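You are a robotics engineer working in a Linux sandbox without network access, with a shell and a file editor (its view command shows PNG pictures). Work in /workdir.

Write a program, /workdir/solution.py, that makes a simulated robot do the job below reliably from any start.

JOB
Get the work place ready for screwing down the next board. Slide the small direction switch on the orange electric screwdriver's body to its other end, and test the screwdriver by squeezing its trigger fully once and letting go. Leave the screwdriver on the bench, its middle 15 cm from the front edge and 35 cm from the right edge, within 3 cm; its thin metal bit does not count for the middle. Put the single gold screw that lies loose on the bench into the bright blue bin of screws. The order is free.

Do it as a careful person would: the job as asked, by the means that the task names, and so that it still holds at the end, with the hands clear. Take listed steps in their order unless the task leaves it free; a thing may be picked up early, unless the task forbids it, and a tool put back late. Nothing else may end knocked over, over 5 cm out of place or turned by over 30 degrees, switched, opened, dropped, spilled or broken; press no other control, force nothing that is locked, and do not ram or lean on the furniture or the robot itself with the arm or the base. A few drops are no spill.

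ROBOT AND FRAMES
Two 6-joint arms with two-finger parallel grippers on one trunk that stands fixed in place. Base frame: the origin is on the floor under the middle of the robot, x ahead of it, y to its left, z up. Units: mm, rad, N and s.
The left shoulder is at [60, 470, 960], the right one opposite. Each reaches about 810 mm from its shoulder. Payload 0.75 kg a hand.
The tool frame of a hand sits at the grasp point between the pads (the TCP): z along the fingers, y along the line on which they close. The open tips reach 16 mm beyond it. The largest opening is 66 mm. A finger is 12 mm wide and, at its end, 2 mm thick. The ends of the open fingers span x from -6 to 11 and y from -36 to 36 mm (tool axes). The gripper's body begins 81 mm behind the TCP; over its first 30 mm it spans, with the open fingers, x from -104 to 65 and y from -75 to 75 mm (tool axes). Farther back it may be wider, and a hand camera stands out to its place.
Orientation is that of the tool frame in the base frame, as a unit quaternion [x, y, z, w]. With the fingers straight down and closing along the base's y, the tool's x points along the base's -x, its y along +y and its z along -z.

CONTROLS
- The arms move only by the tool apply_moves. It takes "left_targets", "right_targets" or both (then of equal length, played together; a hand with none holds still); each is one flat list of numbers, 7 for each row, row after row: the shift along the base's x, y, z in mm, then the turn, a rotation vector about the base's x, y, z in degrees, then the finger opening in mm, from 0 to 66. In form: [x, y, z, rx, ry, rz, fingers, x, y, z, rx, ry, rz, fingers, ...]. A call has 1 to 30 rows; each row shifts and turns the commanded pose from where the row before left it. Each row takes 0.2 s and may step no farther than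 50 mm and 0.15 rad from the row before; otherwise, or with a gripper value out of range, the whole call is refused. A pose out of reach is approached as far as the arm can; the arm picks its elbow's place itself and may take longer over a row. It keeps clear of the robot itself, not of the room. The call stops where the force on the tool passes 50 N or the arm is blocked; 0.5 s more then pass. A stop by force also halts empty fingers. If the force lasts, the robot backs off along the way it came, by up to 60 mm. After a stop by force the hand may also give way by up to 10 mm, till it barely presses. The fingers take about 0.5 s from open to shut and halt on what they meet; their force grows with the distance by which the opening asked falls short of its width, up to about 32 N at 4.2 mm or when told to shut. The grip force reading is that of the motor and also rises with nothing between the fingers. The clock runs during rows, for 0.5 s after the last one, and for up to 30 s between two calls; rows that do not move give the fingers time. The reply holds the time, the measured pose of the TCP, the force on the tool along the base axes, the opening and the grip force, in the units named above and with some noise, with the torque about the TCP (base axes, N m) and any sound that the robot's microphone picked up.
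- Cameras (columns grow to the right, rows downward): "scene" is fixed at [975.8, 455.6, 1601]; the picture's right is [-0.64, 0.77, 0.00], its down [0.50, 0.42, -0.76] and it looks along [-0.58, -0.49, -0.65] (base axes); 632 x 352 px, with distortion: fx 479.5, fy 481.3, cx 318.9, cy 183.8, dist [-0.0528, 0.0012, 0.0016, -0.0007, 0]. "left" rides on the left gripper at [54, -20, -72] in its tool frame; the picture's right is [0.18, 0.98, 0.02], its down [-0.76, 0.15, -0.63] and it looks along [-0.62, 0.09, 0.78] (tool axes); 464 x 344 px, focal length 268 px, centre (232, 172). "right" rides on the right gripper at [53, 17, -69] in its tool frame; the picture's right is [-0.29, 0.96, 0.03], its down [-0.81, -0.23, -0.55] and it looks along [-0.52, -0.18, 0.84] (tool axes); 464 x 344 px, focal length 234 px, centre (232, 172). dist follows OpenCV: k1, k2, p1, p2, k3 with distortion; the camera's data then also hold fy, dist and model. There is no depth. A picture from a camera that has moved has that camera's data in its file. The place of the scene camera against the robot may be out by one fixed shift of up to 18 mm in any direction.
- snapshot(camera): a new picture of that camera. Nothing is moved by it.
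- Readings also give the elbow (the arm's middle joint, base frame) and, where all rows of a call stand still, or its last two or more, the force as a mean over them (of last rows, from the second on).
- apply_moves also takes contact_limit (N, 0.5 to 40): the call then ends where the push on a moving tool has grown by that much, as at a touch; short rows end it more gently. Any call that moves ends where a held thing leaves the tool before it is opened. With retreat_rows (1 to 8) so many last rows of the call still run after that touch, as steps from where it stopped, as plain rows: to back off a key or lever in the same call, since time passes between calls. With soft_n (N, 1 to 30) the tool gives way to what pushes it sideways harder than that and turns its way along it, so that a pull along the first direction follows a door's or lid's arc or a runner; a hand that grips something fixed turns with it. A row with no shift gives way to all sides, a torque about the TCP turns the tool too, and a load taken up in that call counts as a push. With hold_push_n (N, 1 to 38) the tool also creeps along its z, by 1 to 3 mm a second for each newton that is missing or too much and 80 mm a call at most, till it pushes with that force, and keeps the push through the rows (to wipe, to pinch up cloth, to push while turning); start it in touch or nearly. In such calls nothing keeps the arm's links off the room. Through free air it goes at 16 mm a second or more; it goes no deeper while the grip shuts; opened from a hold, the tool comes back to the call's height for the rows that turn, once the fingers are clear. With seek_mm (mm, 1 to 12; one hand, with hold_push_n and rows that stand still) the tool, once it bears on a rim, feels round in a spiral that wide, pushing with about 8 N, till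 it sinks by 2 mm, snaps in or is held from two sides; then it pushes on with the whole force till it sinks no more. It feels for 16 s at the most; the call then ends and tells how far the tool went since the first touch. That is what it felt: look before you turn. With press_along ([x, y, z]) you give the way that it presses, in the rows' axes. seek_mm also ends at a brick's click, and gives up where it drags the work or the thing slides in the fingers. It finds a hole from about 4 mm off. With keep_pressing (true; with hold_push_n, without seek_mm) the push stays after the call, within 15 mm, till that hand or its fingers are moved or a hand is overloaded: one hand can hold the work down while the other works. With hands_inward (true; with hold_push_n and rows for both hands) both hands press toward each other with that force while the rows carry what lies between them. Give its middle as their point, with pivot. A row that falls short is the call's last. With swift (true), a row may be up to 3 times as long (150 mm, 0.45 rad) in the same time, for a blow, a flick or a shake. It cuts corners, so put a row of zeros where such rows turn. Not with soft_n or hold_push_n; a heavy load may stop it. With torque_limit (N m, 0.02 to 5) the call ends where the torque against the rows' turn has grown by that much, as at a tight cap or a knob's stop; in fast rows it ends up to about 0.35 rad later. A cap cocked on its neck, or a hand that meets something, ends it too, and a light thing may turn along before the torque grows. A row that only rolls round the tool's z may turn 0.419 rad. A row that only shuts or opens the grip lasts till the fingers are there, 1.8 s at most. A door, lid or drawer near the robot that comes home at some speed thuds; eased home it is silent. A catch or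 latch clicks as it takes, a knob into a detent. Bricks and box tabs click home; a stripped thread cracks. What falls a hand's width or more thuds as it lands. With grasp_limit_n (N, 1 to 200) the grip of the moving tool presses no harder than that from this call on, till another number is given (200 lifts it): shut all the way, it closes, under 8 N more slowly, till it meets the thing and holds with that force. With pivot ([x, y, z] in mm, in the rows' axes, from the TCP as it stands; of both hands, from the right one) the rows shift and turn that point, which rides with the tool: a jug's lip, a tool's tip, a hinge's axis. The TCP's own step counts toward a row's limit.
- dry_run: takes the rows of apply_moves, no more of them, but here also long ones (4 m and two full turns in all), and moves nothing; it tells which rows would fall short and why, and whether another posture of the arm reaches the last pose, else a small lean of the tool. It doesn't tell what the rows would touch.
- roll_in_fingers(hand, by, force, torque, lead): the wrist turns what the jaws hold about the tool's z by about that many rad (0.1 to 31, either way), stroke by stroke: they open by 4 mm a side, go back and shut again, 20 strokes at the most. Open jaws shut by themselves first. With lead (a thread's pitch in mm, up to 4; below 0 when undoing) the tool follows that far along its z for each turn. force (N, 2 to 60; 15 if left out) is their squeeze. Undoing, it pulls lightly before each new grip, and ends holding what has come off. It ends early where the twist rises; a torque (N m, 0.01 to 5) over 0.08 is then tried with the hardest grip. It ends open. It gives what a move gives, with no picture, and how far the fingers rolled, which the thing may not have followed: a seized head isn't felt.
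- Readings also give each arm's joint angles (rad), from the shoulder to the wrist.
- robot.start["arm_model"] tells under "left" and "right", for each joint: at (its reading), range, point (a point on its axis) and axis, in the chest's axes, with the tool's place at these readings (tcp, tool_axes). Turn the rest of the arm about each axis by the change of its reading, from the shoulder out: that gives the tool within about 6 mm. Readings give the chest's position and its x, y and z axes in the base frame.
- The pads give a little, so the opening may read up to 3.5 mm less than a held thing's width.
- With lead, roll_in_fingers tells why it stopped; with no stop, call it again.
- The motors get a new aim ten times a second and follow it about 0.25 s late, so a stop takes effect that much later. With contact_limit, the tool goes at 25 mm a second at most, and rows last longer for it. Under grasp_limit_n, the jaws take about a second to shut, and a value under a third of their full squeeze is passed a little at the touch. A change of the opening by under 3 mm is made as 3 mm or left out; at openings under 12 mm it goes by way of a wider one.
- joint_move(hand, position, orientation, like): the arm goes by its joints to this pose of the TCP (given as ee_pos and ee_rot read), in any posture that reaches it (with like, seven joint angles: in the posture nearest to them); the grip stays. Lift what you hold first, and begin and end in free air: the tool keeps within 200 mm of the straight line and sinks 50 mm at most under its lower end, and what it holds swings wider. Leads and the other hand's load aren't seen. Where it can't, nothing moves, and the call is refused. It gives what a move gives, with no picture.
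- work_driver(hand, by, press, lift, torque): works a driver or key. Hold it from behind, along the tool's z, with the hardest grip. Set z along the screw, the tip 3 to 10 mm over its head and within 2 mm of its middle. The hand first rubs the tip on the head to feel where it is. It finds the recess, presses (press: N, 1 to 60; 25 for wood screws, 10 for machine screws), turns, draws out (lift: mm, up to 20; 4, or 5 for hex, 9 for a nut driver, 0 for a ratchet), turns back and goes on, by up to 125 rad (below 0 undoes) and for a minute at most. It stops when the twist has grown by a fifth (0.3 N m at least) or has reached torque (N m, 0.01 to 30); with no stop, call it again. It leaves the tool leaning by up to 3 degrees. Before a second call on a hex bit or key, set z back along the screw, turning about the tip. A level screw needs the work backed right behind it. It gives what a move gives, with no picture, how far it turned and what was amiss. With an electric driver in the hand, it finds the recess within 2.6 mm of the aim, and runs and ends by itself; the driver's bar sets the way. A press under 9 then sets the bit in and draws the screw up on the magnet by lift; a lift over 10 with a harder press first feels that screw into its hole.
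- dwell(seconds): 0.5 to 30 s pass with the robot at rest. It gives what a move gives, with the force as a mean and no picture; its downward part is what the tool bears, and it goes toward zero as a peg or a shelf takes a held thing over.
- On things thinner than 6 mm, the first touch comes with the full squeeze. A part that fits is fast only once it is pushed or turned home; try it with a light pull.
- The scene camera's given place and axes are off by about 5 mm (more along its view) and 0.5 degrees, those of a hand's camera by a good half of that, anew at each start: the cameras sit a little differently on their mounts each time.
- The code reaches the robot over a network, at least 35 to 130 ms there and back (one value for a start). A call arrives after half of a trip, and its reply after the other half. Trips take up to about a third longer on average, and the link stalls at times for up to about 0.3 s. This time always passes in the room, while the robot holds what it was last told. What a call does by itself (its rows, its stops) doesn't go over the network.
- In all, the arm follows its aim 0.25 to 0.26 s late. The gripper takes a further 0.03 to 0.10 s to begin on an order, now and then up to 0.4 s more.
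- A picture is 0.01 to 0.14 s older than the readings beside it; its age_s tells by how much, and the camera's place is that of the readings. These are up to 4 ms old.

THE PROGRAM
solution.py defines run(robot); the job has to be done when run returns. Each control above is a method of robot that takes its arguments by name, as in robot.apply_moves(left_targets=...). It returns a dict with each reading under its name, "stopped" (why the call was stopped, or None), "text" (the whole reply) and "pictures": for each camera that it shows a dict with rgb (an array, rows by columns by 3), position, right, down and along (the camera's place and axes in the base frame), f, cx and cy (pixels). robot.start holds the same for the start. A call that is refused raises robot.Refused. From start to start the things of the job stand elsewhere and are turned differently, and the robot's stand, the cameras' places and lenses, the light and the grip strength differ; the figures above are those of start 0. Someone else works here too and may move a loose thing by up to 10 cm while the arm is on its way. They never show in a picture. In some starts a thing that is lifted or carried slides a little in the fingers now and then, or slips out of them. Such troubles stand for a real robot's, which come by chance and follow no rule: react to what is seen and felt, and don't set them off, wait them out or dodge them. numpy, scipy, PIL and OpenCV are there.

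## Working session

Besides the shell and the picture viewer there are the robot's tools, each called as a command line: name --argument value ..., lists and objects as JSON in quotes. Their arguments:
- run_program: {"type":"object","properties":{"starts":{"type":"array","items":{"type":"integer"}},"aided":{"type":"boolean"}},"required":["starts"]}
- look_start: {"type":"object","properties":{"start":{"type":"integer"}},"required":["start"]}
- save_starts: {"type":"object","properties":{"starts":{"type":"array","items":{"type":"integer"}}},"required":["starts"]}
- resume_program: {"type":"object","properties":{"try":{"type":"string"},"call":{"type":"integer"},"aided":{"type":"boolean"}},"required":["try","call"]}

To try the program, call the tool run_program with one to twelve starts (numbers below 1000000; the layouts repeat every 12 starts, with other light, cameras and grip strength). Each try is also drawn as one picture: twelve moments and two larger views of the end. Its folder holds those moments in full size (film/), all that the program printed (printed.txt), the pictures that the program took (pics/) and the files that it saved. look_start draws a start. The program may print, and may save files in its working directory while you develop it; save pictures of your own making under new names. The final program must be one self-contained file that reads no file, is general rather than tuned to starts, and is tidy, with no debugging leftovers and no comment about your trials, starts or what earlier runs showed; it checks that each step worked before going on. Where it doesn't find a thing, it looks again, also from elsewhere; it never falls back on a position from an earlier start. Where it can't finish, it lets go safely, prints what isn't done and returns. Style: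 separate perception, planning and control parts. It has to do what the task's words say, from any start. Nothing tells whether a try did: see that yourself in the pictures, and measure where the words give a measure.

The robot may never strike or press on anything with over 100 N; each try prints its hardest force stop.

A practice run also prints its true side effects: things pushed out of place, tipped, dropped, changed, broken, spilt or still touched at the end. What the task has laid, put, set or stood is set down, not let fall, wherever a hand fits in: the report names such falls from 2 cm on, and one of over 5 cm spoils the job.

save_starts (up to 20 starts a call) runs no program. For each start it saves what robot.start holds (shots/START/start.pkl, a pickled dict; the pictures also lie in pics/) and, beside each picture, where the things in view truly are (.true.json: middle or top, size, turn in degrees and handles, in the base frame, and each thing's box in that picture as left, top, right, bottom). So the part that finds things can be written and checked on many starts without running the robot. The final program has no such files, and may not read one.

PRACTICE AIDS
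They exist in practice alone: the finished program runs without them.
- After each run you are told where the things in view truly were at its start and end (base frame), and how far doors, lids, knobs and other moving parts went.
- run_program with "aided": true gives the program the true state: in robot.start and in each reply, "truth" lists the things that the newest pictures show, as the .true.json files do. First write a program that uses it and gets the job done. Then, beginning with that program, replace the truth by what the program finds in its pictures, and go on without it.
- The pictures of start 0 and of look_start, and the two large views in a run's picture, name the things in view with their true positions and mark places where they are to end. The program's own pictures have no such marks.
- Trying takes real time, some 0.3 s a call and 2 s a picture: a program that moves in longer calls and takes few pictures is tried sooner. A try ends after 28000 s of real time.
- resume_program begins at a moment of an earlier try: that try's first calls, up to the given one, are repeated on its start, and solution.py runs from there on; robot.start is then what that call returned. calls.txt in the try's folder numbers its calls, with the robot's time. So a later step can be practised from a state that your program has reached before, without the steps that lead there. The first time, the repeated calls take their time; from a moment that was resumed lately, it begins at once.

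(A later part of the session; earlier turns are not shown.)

View /workdir/pics/scenes0.png

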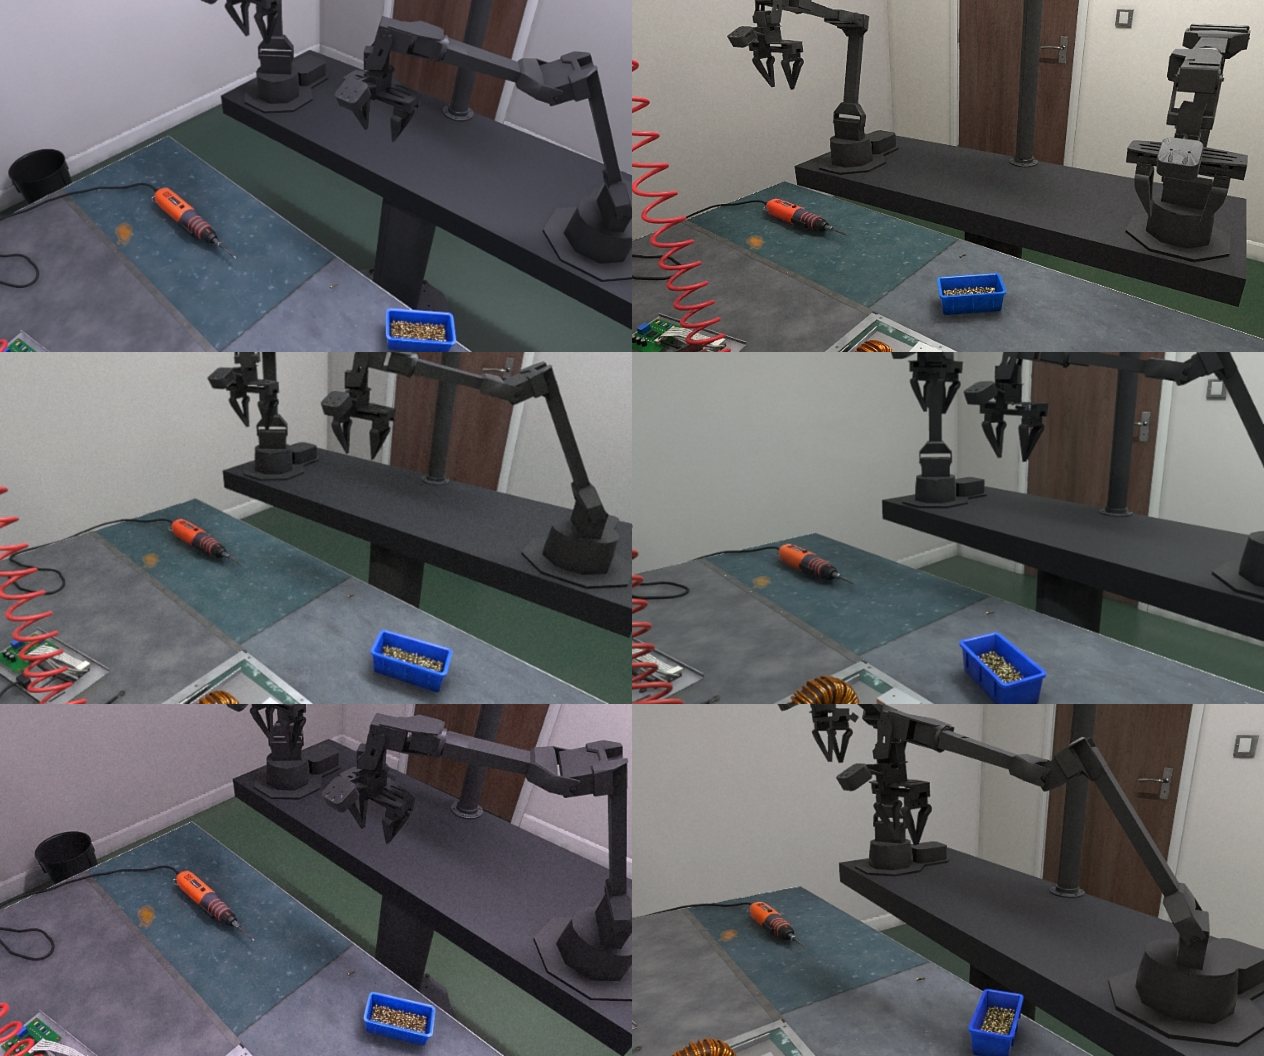

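View /workdir/pics/scenes6.png

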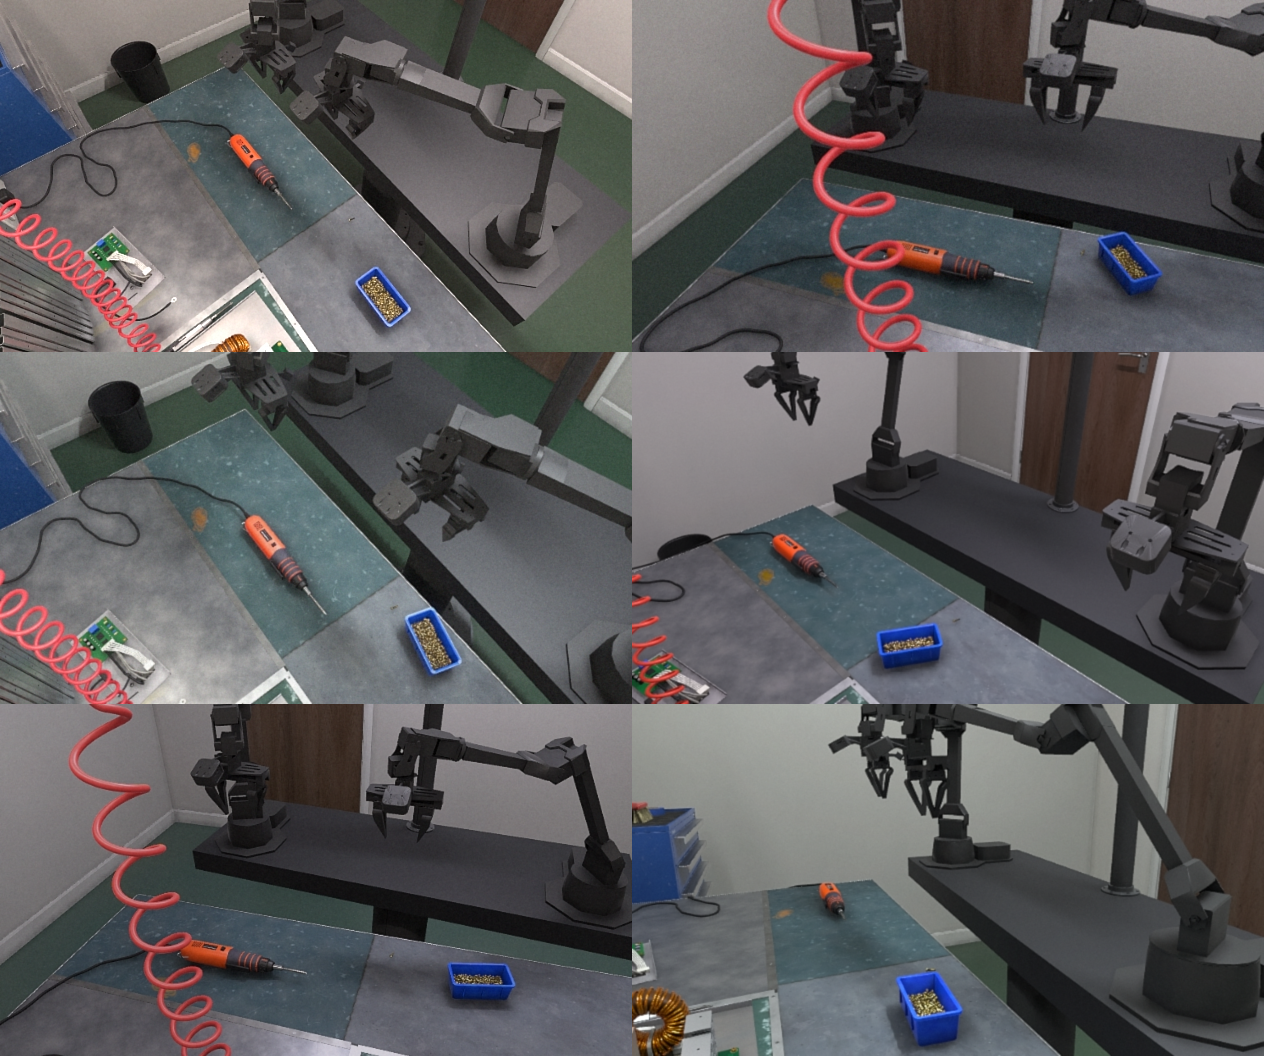

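```bash
cd /workdir; python3 - <<'E'
import pickle,numpy as np,cv2
for c in ('right','left'):
    ims=[pickle.load(open(f'/workdir/shots/{s}/start.pkl','rb'))['pictures'][c]['rgb'] for s in range(12)]
    im=np.vstack([np.hstack(ims[i:i+4]) for i in (0,4,8)])
    cv2.imwrite(f'/workdir/pics/{c}s.png',im[...,::-1])
E
```

```text
(no output)
```

View /workdir/pics/rights.png

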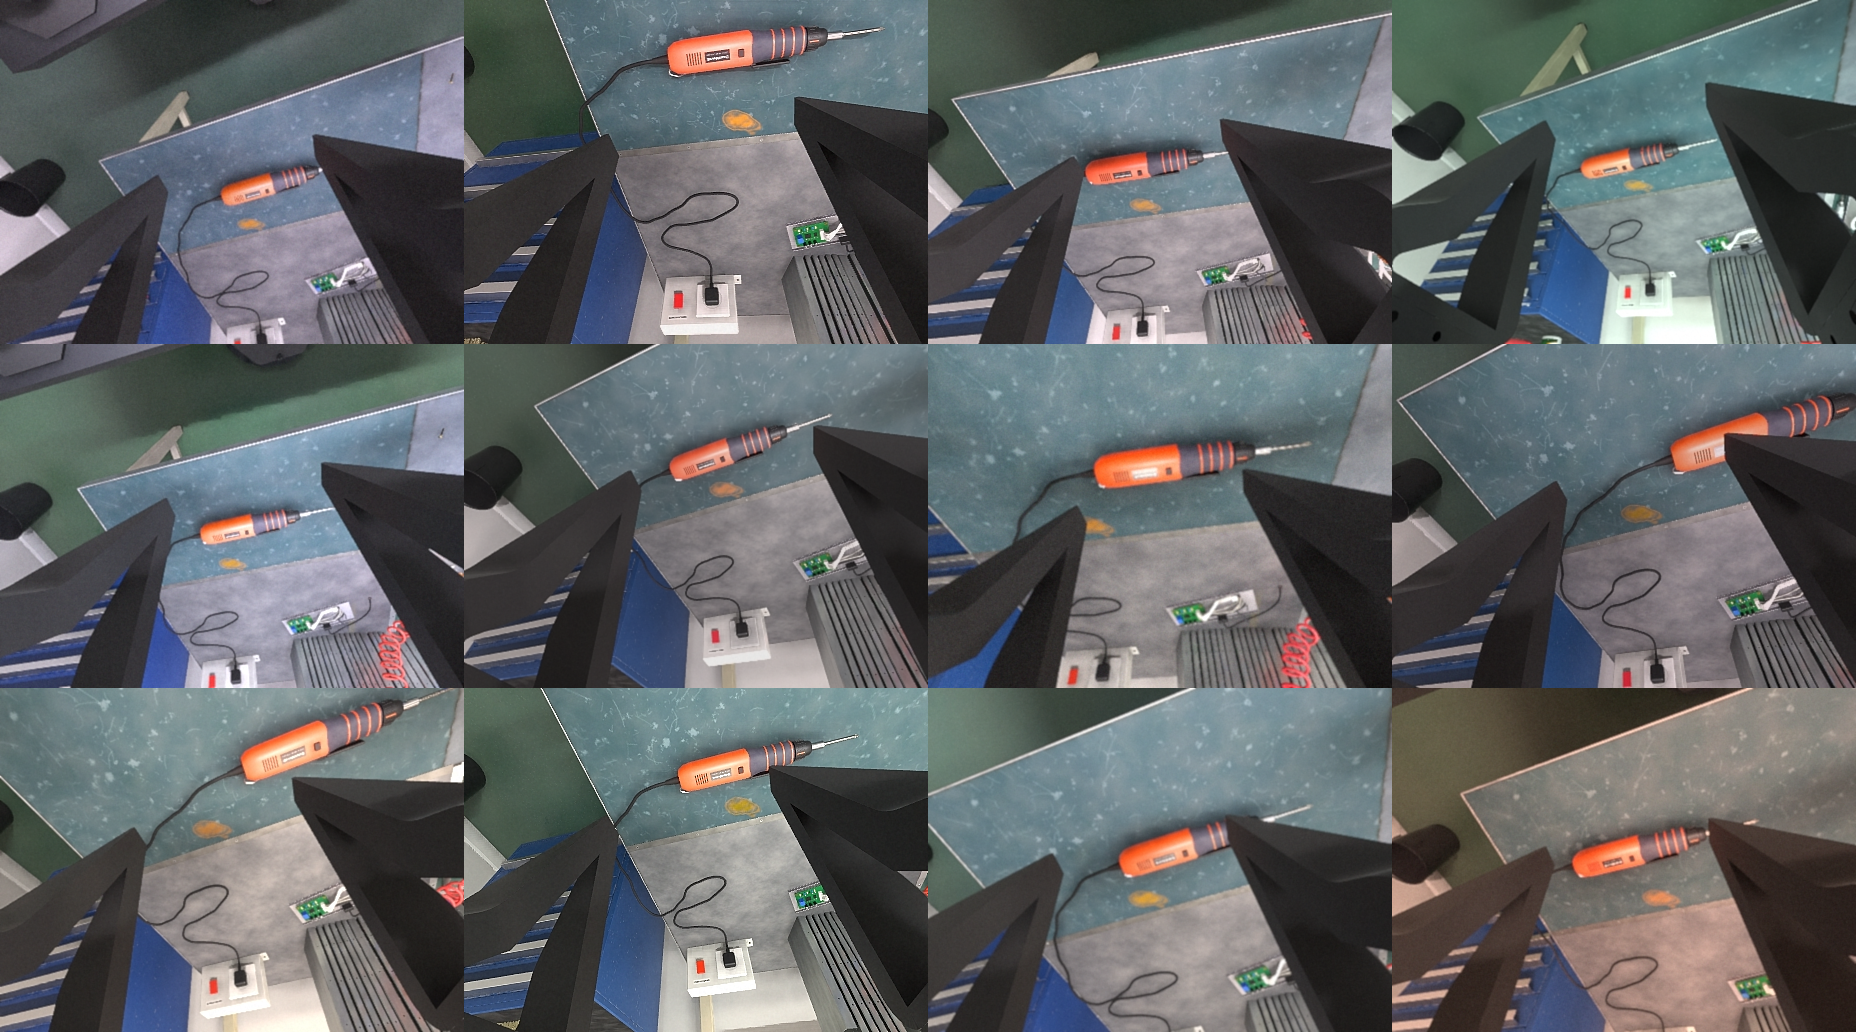

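View /workdir/pics/lefts.png

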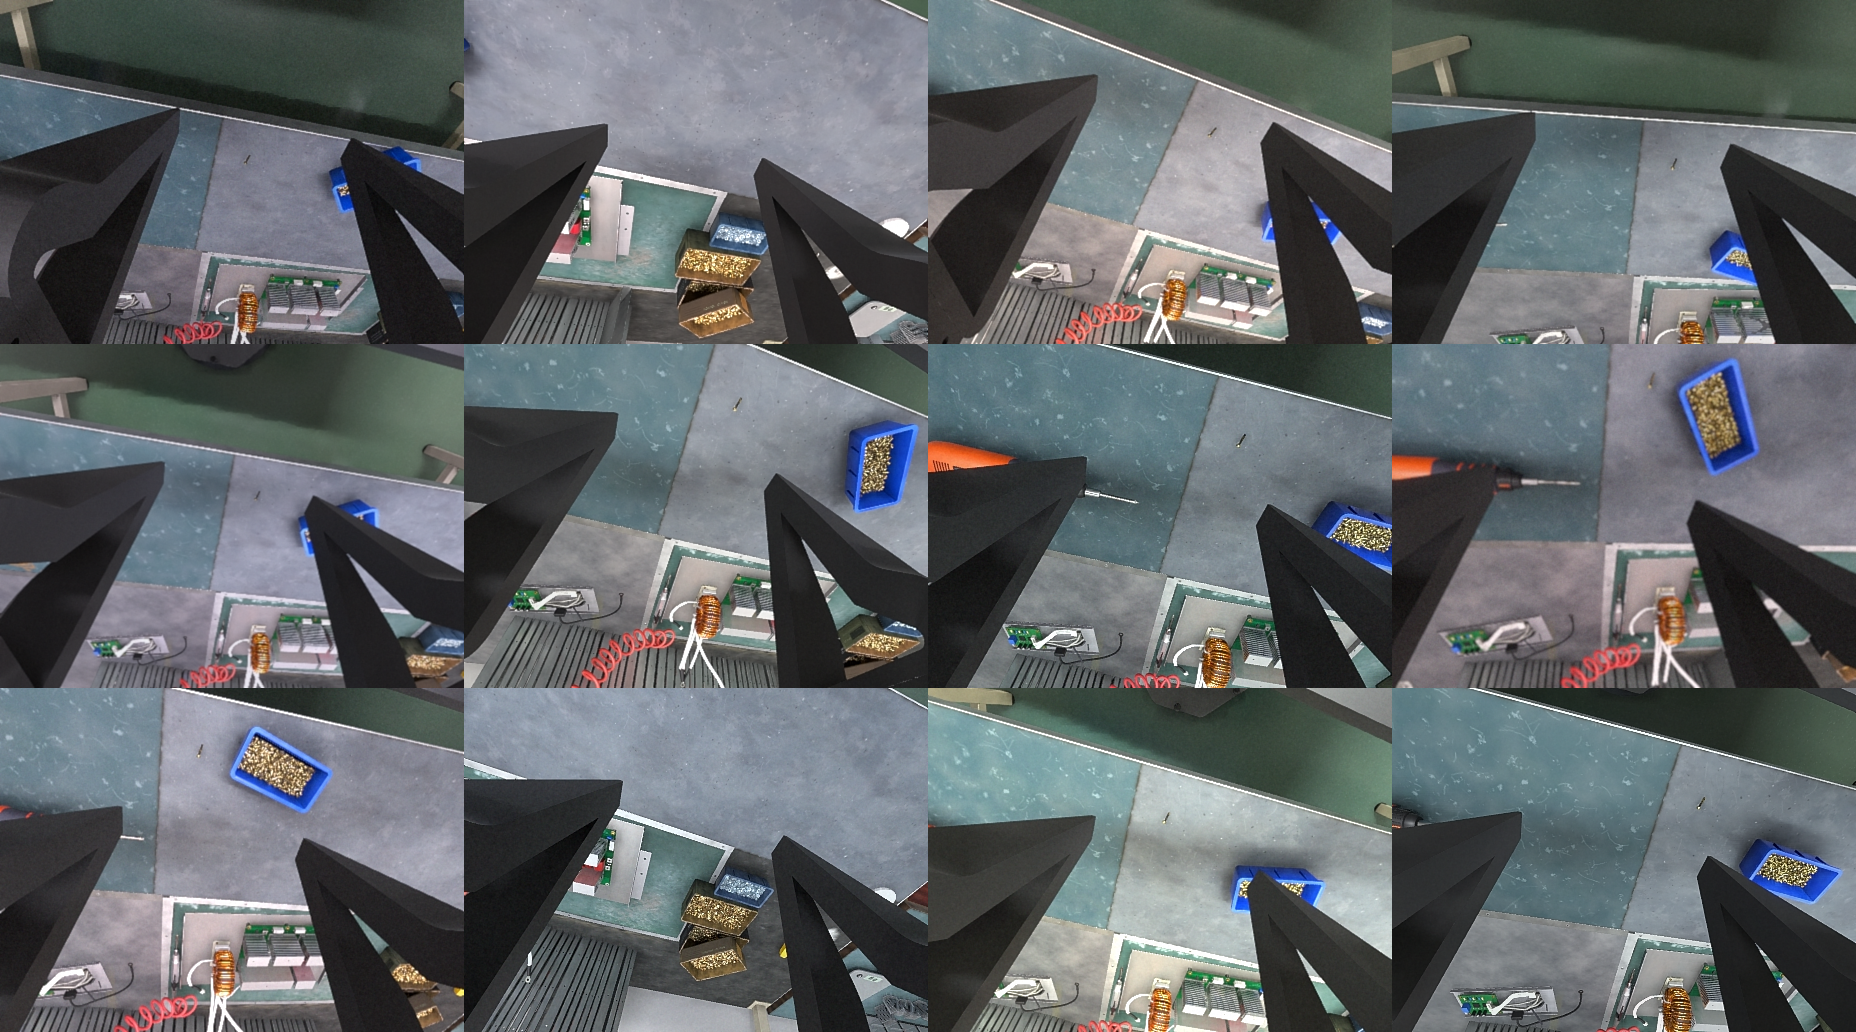

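```bash
cd /workdir; mkdir -p dev; cat > dev/util.py <<'E'
import pickle,json,numpy as np,cv2
def load(s):
    d=pickle.load(open(f'/workdir/shots/{s}/start.pkl','rb'))
    th={}
    for c in ['scene','right','left']:
        for t in json.load(open(f'/workdir/shots/{s}/pics/000_{c}.true.json'))['things']:
            th[t['name']]=t
    return d,th
def project(p,P):
    P=np.asarray(P,float)-np.asarray(p['position'])
    x=P@np.asarray(p['right']);y=P@np.asarray(p['down']);z=P@np.asarray(p['along'])
    x=x/z;y=y/z
    if 'dist' in p:
        k1,k2,p1,p2,k3=p['dist'];r=x*x+y*y;g=1+k1*r+k2*r*r+k3*r**3
        x,y=x*g+2*p1*x*y+p2*(r+2*x*x),y*g+p1*(r+2*y*y)+2*p2*x*y
    return np.stack([p['cx']+p['f']*x,p['cy']+p.get('fy',p['f'])*y],-1)
def bench(th):
    m=th['teal mat'];a=np.radians(m['yaw']+90)
    fwd=np.array([np.cos(a),np.sin(a),0]);left=np.array([-np.sin(a),np.cos(a),0])
    goal=np.array(m['top'])+10*left
    return goal,fwd,left
def rect(p,o,u,v,ur,vr,s=1):
    U,V=np.meshgrid(np.arange(ur[0],ur[1],s),np.arange(vr[0],vr[1],s))
    q=project(p,o+U[...,None]*u+V[...,None]*v).astype(np.float32)
    return cv2.remap(p['rgb'],q[...,0],q[...,1],cv2.INTER_CUBIC)
E
python3 - <<'E'
import sys;sys.path.insert(0,'/workdir/dev')
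from util import *
out=[]
for s in (0,6,8,11):
    d,th=load(s);g,f,l=bench(th)
    im=rect(d['pictures']['scene'],g,l,f,(-420,700),(-220,330),1.5)
    c=lambda a,b:(int((a+420)/1.5),int((b+220)/1.5))
    cv2.drawMarker(im,c(0,0),(0,255,0));cv2.drawMarker(im,c(-350,-150),(255,0,0));cv2.drawMarker(im,c(400,-150),(255,0,0));cv2.drawMarker(im,c(-350,250),(255,0,0))
    out.append(im)
cv2.imwrite('/workdir/pics/a.png',np.vstack([np.hstack(out[:2]),np.hstack(out[2:])])[...,::-1])
E
```

```text
(no output)
```

View /workdir/pics/a.png

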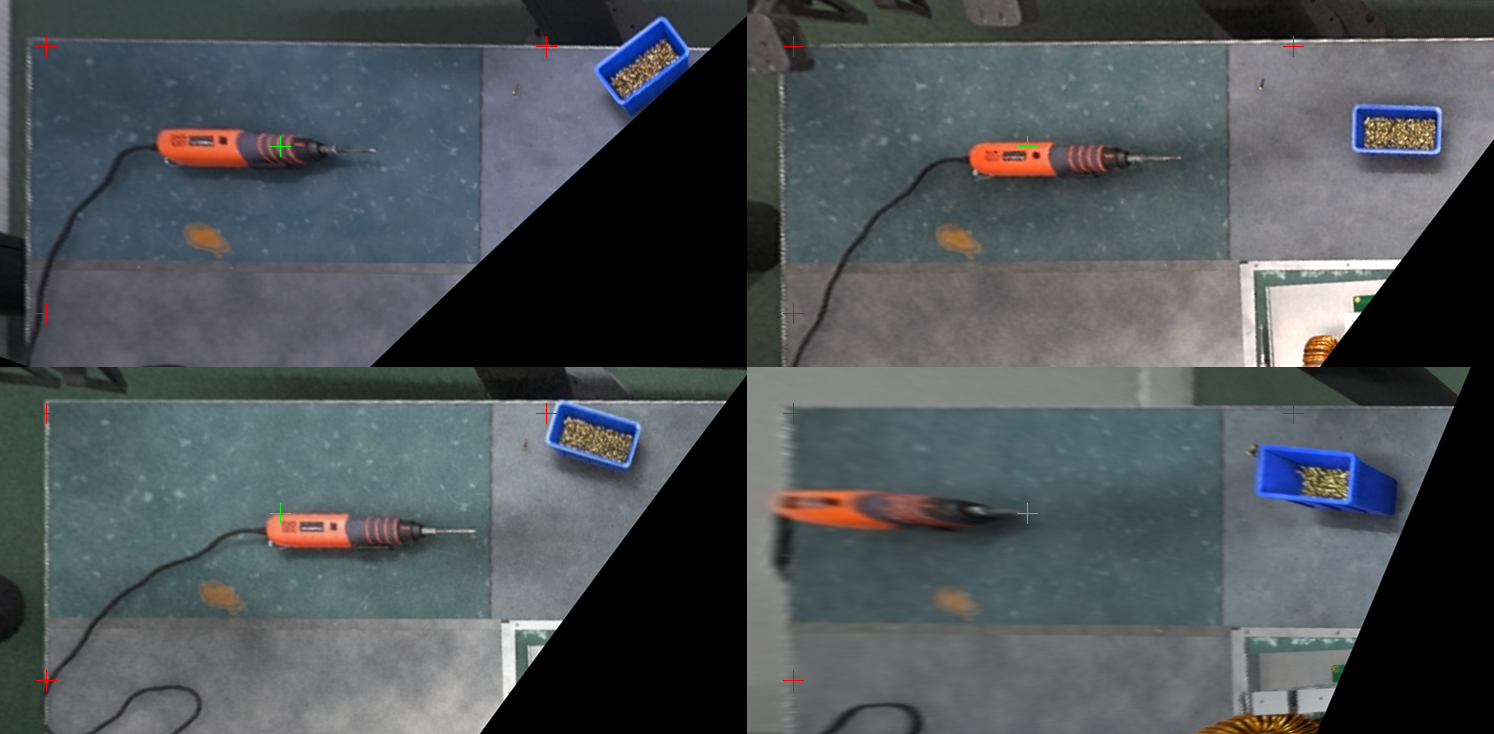

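```bash
cd /workdir; python3 - <<'E'
import sys;sys.path.insert(0,'/workdir/dev')
from util import *
out=[]
for s in (0,2,4,7,10,11):
    d,th=load(s);g,f,l=bench(th)
    p=d['pictures']['right']
    p['rgb']=p['rgb'].copy()
    for P in (np.array(th['electric screwdriver']['centre'])+[0,0,26]-3*f+4*l,):
        q=project(p,P); cv2.circle(p['rgb'],tuple(np.round(q).astype(int)),1,(255,255,0),-1)
    im=rect(p,g,l,f,(-420,400),(-220,230),1.5)
    c=lambda a,b:(int((a+420)/1.5),int((b+220)/1.5))
    cv2.drawMarker(im,c(0,0),(0,255,0));cv2.drawMarker(im,c(-350,-150),(255,0,0));cv2.drawMarker(im,c(300,-150),(255,0,0));cv2.drawMarker(im,c(-350,150),(255,0,0))
    out.append(im)
cv2.imwrite('/workdir/pics/a.png',np.vstack([np.hstack(out[:3]),np.hstack(out[3:])])[...,::-1])
E
```

```text
(no output)
```

View /workdir/pics/a.png

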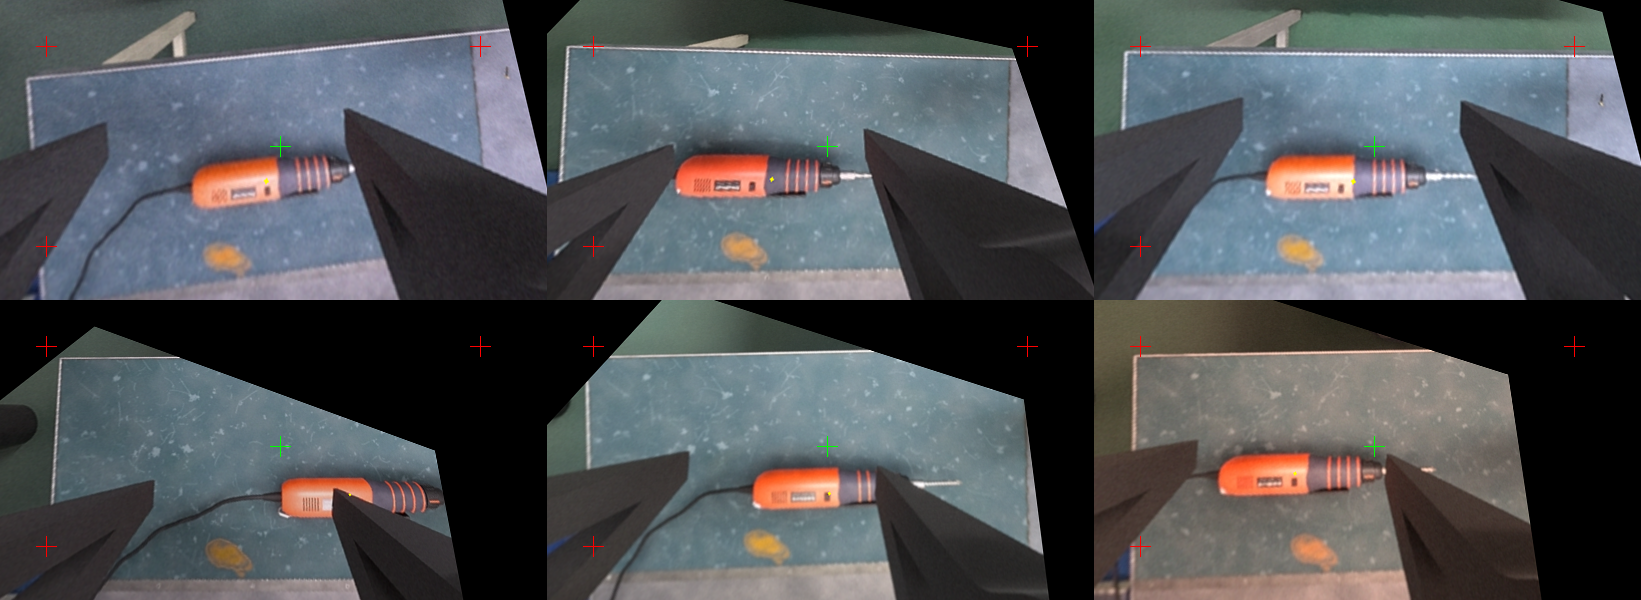

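```bash
cd /workdir; cat > solution.py <<'E'
import numpy as np, pickle, time, os
from scipy.spatial.transform import Rotation as Rot
DOWN=np.diag([-1.,1,-1])
def yawR(d): return Rot.from_euler('z',d,degrees=True).as_matrix()@DOWN
def run(robot):
    log=[robot.start]; st={'r':robot.start}
    print(os.getcwd(), [a for a in dir(robot) if not a.startswith('_')])
    def pose(h): return np.array(st['r'][h+'_ee_pos']),Rot.from_quat(st['r'][h+'_ee_rot']).as_matrix()
    cmd={h:pose(h) for h in('left','right')}
    def go(h,p,R,f=66,step=30,**k):
        p0,R0=cmd[h]; d=np.array(p)-p0; w=Rot.from_matrix(R@R0.T).as_rotvec()
        n=int(max(1,np.ceil(np.linalg.norm(d)/step),np.ceil(np.linalg.norm(w)/.13)))
        rows=(list(d/n)+list(np.degrees(w)/n)+[f])*n+[0,0,0,0,0,0,f]*2
        t=time.time()
        r=robot.apply_moves(**{h+'_targets':[float(x) for x in rows]},**k); st['r']=r; cmd[h]=(np.array(p,float),R)
        q,Q=pose(h)
        print(h,np.round(p),'err',np.round(q-p,1),np.round(np.degrees(Rot.from_matrix(Q@R.T).as_rotvec()),1),r[h+'_force'],r['stopped'],list(r['pictures']),r['clock'],round(time.time()-t,1))
        return r
    def snap(c):
        r=robot.snapshot(camera=c); log.append(r); return r
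    th={t['name']:t for t in robot.start['truth']}
    c=np.array(th['electric screwdriver']['centre']); yaw=th['electric screwdriver']['yaw']+90
    r=go('right',cmd['right'][0],cmd['right'][1]); print(r['text'])
    r=go('right',cmd['right'][0],cmd['right'][1])
    for dx,dy,dz,a in [(-150,-100,220,0),(-150,100,220,0),(-50,0,200,0),(-30,0,90,0),(-20,0,50,0),(0,0,120,45),(0,0,120,90),(0,-20,50,90),(0,60,120,90),(0,0,120,0),(0,20,120,-90),(0,20,50,-90)]:
        go('right',c+[dx,dy,dz],yawR(yaw+a)); r=snap('right')
    print(r['text'], r.keys())
    go('right',c+[0,20,50],yawR(yaw-90),0); snap('right')
    go('right',c+[0,20,50],yawR(yaw-90),20); snap('right')
    snap('scene')
    s=np.array(th['thin stray screw']['centre'])
    for dx,dy,dz,a,f in [(-50,-60,200,0,66),(-50,60,200,0,66),(0,0,120,0,66),(0,0,60,0,30),(0,0,40,0,20),(0,0,40,0,0)]:
        go('left',s+[dx,dy,dz],yawR(yaw+a),f); r=snap('left')
    pickle.dump(log,open('log.pkl','wb'))
E
```

```text
(no output)
```

run_program --starts '[2]' --aided true

```text
start 2: the program ran to its end; ended at 43 s after 43 calls; force stops 0; side effects: none; picture: runs/003_start2/film.png
truly, at the start (base frame, mm): screwdriver trigger middle [528.0, -270.0, 805.0], turned to -0.0 degrees (shut 0.0, open 6.0); electric screwdriver middle [502.0, -316.0, 805.0], turned -94.0 degrees; teal mat top [487.0, -248.0, 783.0], turned -94.0 degrees; thin stray screw middle [427.0, 128.0, 785.0], turned -94.0 degrees; bright blue parts bin middle [538.0, 333.0, 806.0], turned -75.0 degrees; torque ring middle [506.0, -215.0, 805.0], turned to 0.0 degrees (shut -60.0, open 60.0); screwdriver bit middle [509.0, -173.0, 805.0], turned to -0.0 degrees (shut 0.0, open 360.0)
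truly, at the end (base frame, mm): direction switch middle [500.0, -311.0, 829.0], slid to 0.0 (shut 0.0, open 9.0); screwdriver trigger middle [528.0, -270.0, 805.0], turned to -0.0 degrees (shut 0.0, open 6.0); electric screwdriver middle [502.0, -316.0, 805.0], turned -94.0 degrees; teal mat top [487.0, -248.0, 783.0], turned -94.0 degrees; thin stray screw middle [427.0, 128.0, 785.0], turned -94.0 degrees; bright blue parts bin middle [538.0, 333.0, 806.0], turned -75.0 degrees; torque ring middle [506.0, -215.0, 805.0], turned to 0.0 degrees (shut -60.0, open 60.0); screwdriver bit middle [509.0, -173.0, 805.0], turned to -0.0 degrees (shut 0.0, open 360.0); screwdriver cord middle [781.0, -527.0, 786.0]; air screwdriver bit middle [817.0, 101.0, 791.0], turned to 0.0 degrees (shut 0.0, open 360.0); aluminium chassis plate middle [845.0, 303.0, 831.0], turned -91.0 degrees; power board middle [827.0, 327.0, 822.0], turned -91.0 degrees
truly, parts that move: screwdriver trigger turns from 0 (shut) to 6 (open) degrees: -0 at the start, -0 to -0 on the way, -0 at the end; torque ring turns from -60 (shut) to 60 (open) degrees: 0 at the start, 0 to 0 on the way, 0 at the end; screwdriver bit turns from 0 (shut) to 360 (open) degrees: -0 at the start, -0 to -0 on the way, -0 at the end; direction switch slides from 0 (shut) to 9 (open) mm: 0 at the start, 0 to 0 on the way, 0 at the end; air screwdriver bit turns from 0 (shut) to 360 (open) degrees: 0 at the start, 0 to 0 on the way, 0 at the end
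-1.8, -0.8, -1.8]
right_mean force: [-1.37, -1.22, -1.77]
right_wrist_torque: [0.05, -0.12, 0.02]
right_opening: 66.0
right_grasp_force: 0.1
right_joint angles: [0.677, 0.002, 0.0, 1.492, 0.0, 1.662, 0.675]
right_elbow: [107.1, -432.1, 1260.1]
right joints allow a turn about the tool's z of: [2.269, -3.665]
chest position: [0.0, -0.1, 960.0]
chest axes: [[1.0, 0.0, 0.0], [0.0, 1.0, 0.0], [0.0, 0.0, 1.0]]
right [ 338. -247. 1084.] err [0. 0. 0.] [0. 0. 0.] [-1.6, -2.0, -2.0] None [] 2.4 1.1
right [ 352. -416. 1025.] err [ 0.5  1.1 -0.7] [0.1 0.9 0.1] [14.5, 3.9, 4.4] None [] 4.5 2.1
right [ 352. -216. 1025.] err [-2.7  0.5  1.2] [ 0.2 -0.2  0.1] [-11.4, -10.9, -6.9] None [] 7.0 2.1
right [ 452. -316. 1005.] err [-5.3  0.7 -0.6] [0.1 0.2 0.1] [-14.8, -5.3, -2.8] None [] 9.1 1.8
right [ 472. -316.  895.] err [-1.9 -0.1  3. ] [ 0.4 -0.6  0.1] [3.3, 1.7, 5.8] None [] 10.9 1.6
right [ 482. -316.  855.] err [-1.6 -0.1  2.7] [ 0.4 -0.5  0.2] [2.5, 2.0, 5.5] None [] 12.4 1.2
right [ 502. -316.  925.] err [ -5.7  -0.5 -14. ] [0.2 2.1 0.1] [-4.6, -0.9, -7.2] None [] 14.9 2.1
right [ 502. -316.  925.] err [-4.5 -0.5 -8.9] [0.2 2.4 0.2] [-8.2, -1.5, -4.3] None [] 17.3 2.4
right [ 502. -336.  855.] err [-1.2 -2.   6.5] [ 0.7  0.8 -0.1] [2.4, 1.4, 5.9] None [] 19.0 1.5
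right [ 502. -256.  925.] err [-2.4 -3.4  0.7] [ 0.5  1.4 -0.1] [-16.7, -9.2, -2.5] None [] 20.8 1.9
right [ 502. -316.  925.] err [ -2.9   0.6 -14.9] [-0.3  1.7  0.4] [18.9, 7.6, -0.7] None [] 24.5 3.0
right [ 502. -296.  925.] err [-3.6 -2.9 -4. ] [-1.4  0.8  0.1] [-8.0, -3.8, -2.7] None [] 28.2 3.0
right [ 502. -296.  855.] err [-2.5 -2.2  6.3] [-0.9 -0.2  0. ] [2.2, 0.4, 6.3] None [] 29.8 1.4
taken dict_keys(['stopped', 'text', 'taken', 'truth', 'pictures'])
right [ 502. -296.  855.] err [-3.7 -2.4  4.1] [-1.  0.  0.] [-8.7, -4.5, 1.8] None [] 31.5 1.5
right [ 502. -296.  855.] err [-3.7 -2.3  4.1] [-1.  0.  0.] [-2.1, -1.6, 3.1] None [] 32.9 1.1
left [377.  68. 985.] err [-0.3  2.   7.2] [-0.8 -0.5  0.1] [3.4, -4.5, 8.1] None [] 34.9 1.5
left [377. 188. 985.] err [ 0.5 -0.1 -6.5] [0.5 0.9 0.1] [14.6, -13.7, 4.2] None [] 36.7 1.7
left [427. 128. 905.] err [-3.   4.9  4.6] [-0.2  0.1 -0.1] [-14.8, 14.7, -0.2] None [] 38.6 1.7
left [427. 128. 845.] err [-0.8  2.6  9. ] [-1.1 -0.7 -0. ] [3.4, -2.9, 6.3] None [] 40.1 1.3
left [427. 128. 825.] err [-0.8  3.   8.9] [-0.8 -0.4  0.1] [3.6, -3.0, 6.1] None [] 41.3 1.3
left [427. 128. 825.] err [-1.   3.2  8.4] [-0.8 -0.4  0.1] [4.1, -2.8, 5.1] None [] 42.8 1.6
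```

```bash
cd /workdir; ls runs/003_start2 runs/003_start2/pics runs/003_start2/film; head -40 runs/003_start2/printed.txt; head -8 runs/003_start2/calls.txt | cut -c1-200; python3 - <<'E'
import pickle,numpy as np,cv2
L=pickle.load(open('/workdir/runs/003_start2/log.pkl','rb'))
print(L[1]['taken'])
ims=[list(r['pictures'].values())[0]['rgb'] for r in L[1:]]
sel=[ims[i] for i in (3,4,6,7,11,12)]
im=np.vstack([np.hstack(sel[:3]),np.hstack(sel[3:])])
cv2.imwrite('/workdir/pics/a.png',cv2.resize(im,None,fx=1.3,fy=1.3,interpolation=cv2.INTER_CUBIC)[...,::-1])
sel=ims[-6:]
im=np.vstack([np.hstack(sel[:3]),np.hstack(sel[3:])])
cv2.imwrite('/workdir/pics/b.png',im[...,::-1])
E
```

```text
runs/003_start2:
calls.txt
film
film.png
log.pkl
pics
printed.txt
solution.py

runs/003_start2/film:
00_0s.png
01_7s.png
02_7s.png
03_12s.png
04_17s.png
05_24s.png
06_24s.png
07_30s.png
08_33s.png
09_39s.png
10_39s.png
11_43s.png

runs/003_start2/pics:
000_left.json
000_left.png
000_right.json
000_right.png
000_scene.json
000_scene.png
004_right.json
004_right.png
007_right.json
007_right.png
009_right.json
009_right.png
011_right.json
011_right.png
014_right.json
014_right.png
016_right.json
016_right.png
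018_right.json
018_right.png
021_right.json
021_right.png
023_right.json
023_right.png
026_right.json
026_right.png
028_right.json
028_right.png
031_right.json
031_right.png
033_right.json
033_right.png
035_right.json
035_right.png
036_scene.json
036_scene.png
038_left.json
038_left.png
040_left.json
040_left.png
043_left.json
043_left.png
045_left.json
045_left.png
047_left.json
047_left.png
049_left.json
049_left.png
/workdir/runs/003_start2 ['Refused', 'start']
right [ 338. -247. 1084.] err [0. 0. 0.] [0. 0. 0.] [-1.8, -0.8, -1.8] None [] 1.2 1.2
clock: 1.2
left_ee_pos: [287.3, 37.9, 1056.5]
left_ee_rot: [0.0, 1.0, 0.006, -0.004]
left_force: [6.2, -12.8, 8.4]
left_mean force: [5.8, -10.75, 6.7]
left_wrist_torque: [0.44, 0.08, 0.0]
left_opening: 66.0
left_grasp_force: 0.0
left_joint angles: [1.086, 0.508, 0.0, 0.852, 0.002, 1.798, 1.086]
left_elbow: [151.9, 295.0, 1193.1]
right_ee_pos: [338.0, -246.6, 1083.7]
right_ee_rot: [-0.001, 1.0, -0.004, -0.004]
right_force: [-1.8, -0.8, -1.8]
right_mean force: [-1.37, -1.22, -1.77]
right_wrist_torque: [0.05, -0.12, 0.02]
right_opening: 66.0
right_grasp_force: 0.1
right_joint angles: [0.677, 0.002, 0.0, 1.492, 0.0, 1.662, 0.675]
right_elbow: [107.1, -432.1, 1260.1]
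right joints allow a turn about the tool's z of: [2.269, -3.665]
chest position: [0.0, -0.1, 960.0]
chest axes: [[1.0, 0.0, 0.0], [0.0, 1.0, 0.0], [0.0, 0.0, 1.0]]
right [ 338. -247. 1084.] err [0. 0. 0.] [0. 0. 0.] [-1.6, -2.0, -2.0] None [] 2.4 1.1
right [ 352. -416. 1025.] err [ 0.5  1.1 -0.7] [0.1 0.9 0.1] [14.5, 3.9, 4.4] None [] 4.5 2.1
right [ 352. -216. 1025.] err [-2.7  0.5  1.2] [ 0.2 -0.2  0.1] [-11.4, -10.9, -6.9] None [] 7.0 2.1
right [ 452. -316. 1005.] err [-5.3  0.7 -0.6] [0.1 0.2 0.1] [-14.8, -5.3, -2.8] None [] 9.1 1.8
right [ 472. -316.  895.] err [-1.9 -0.1  3. ] [ 0.4 -0.6  0.1] [3.3, 1.7, 5.8] None [] 10.9 1.6
right [ 482. -316.  855.] err [-1.6 -0.1  2.7] [ 0.4 -0.5  0.2] [2.5, 2.0, 5.5] None [] 12.4 1.2
right [ 502. -316.  925.] err [ -5.7  -0.5 -14. ] [0.2 2.1 0.1] [-4.6, -0.9, -7.2] None [] 14.9 2.1
right [ 502. -316.  925.] err [-4.5 -0.5 -8.9] [0.2 2.4 0.2] [-8.2, -1.5, -4.3] None [] 17.3 2.4
right [ 502. -336.  855.] err [-1.2 -2.   6.5] [ 0.7  0.8 -0.1] [2.4, 1.4, 5.9] None [] 19.0 1.5
right [ 502. -256.  925.] err [-2.4 -3.4  0.7] [ 0.5  1.4 -0.1] [-16.7, -9.2, -2.5] None [] 20.8 1.9
right [ 502. -316.  925.] err [ -2.9   0.6 -14.9] [-0.3  1.7  0.4] [18.9, 7.6, -0.7] None [] 24.5 3.0
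right [ 502. -296.  925.] err [-3.6 -2.9 -4. ] [-1.4  0.8  0.1] [-8.0, -3.8, -2.7] None [] 28.2 3.0
right [ 502. -296.  855.] err [-2.5 -2.2  6.3] [-0.9 -0.2  0. ] [2.2, 0.4, 6.3] None [] 29.8 1.4
taken dict_keys(['stopped', 'text', 'taken', 'truth', 'pictures'])
right [ 502. -296.  855.] err [-3.7 -2.4  4.1] [-1.  0.  0.] [-8.7, -4.5, 1.8] None [] 31.5 1.5
right [ 502. -296.  855.] err [-3.7 -2.3  4.1] [-1.  0.  0.] [-2.1, -1.6, 3.1] None [] 32.9 1.1
1 1.2 s apply_moves
2 2.4 s apply_moves
3 4.5 s apply_moves
4 4.6 s snapshot
5 7.0 s apply_moves
6 7.1 s snapshot
7 9.1 s apply_moves
8 9.1 s snapshot
```

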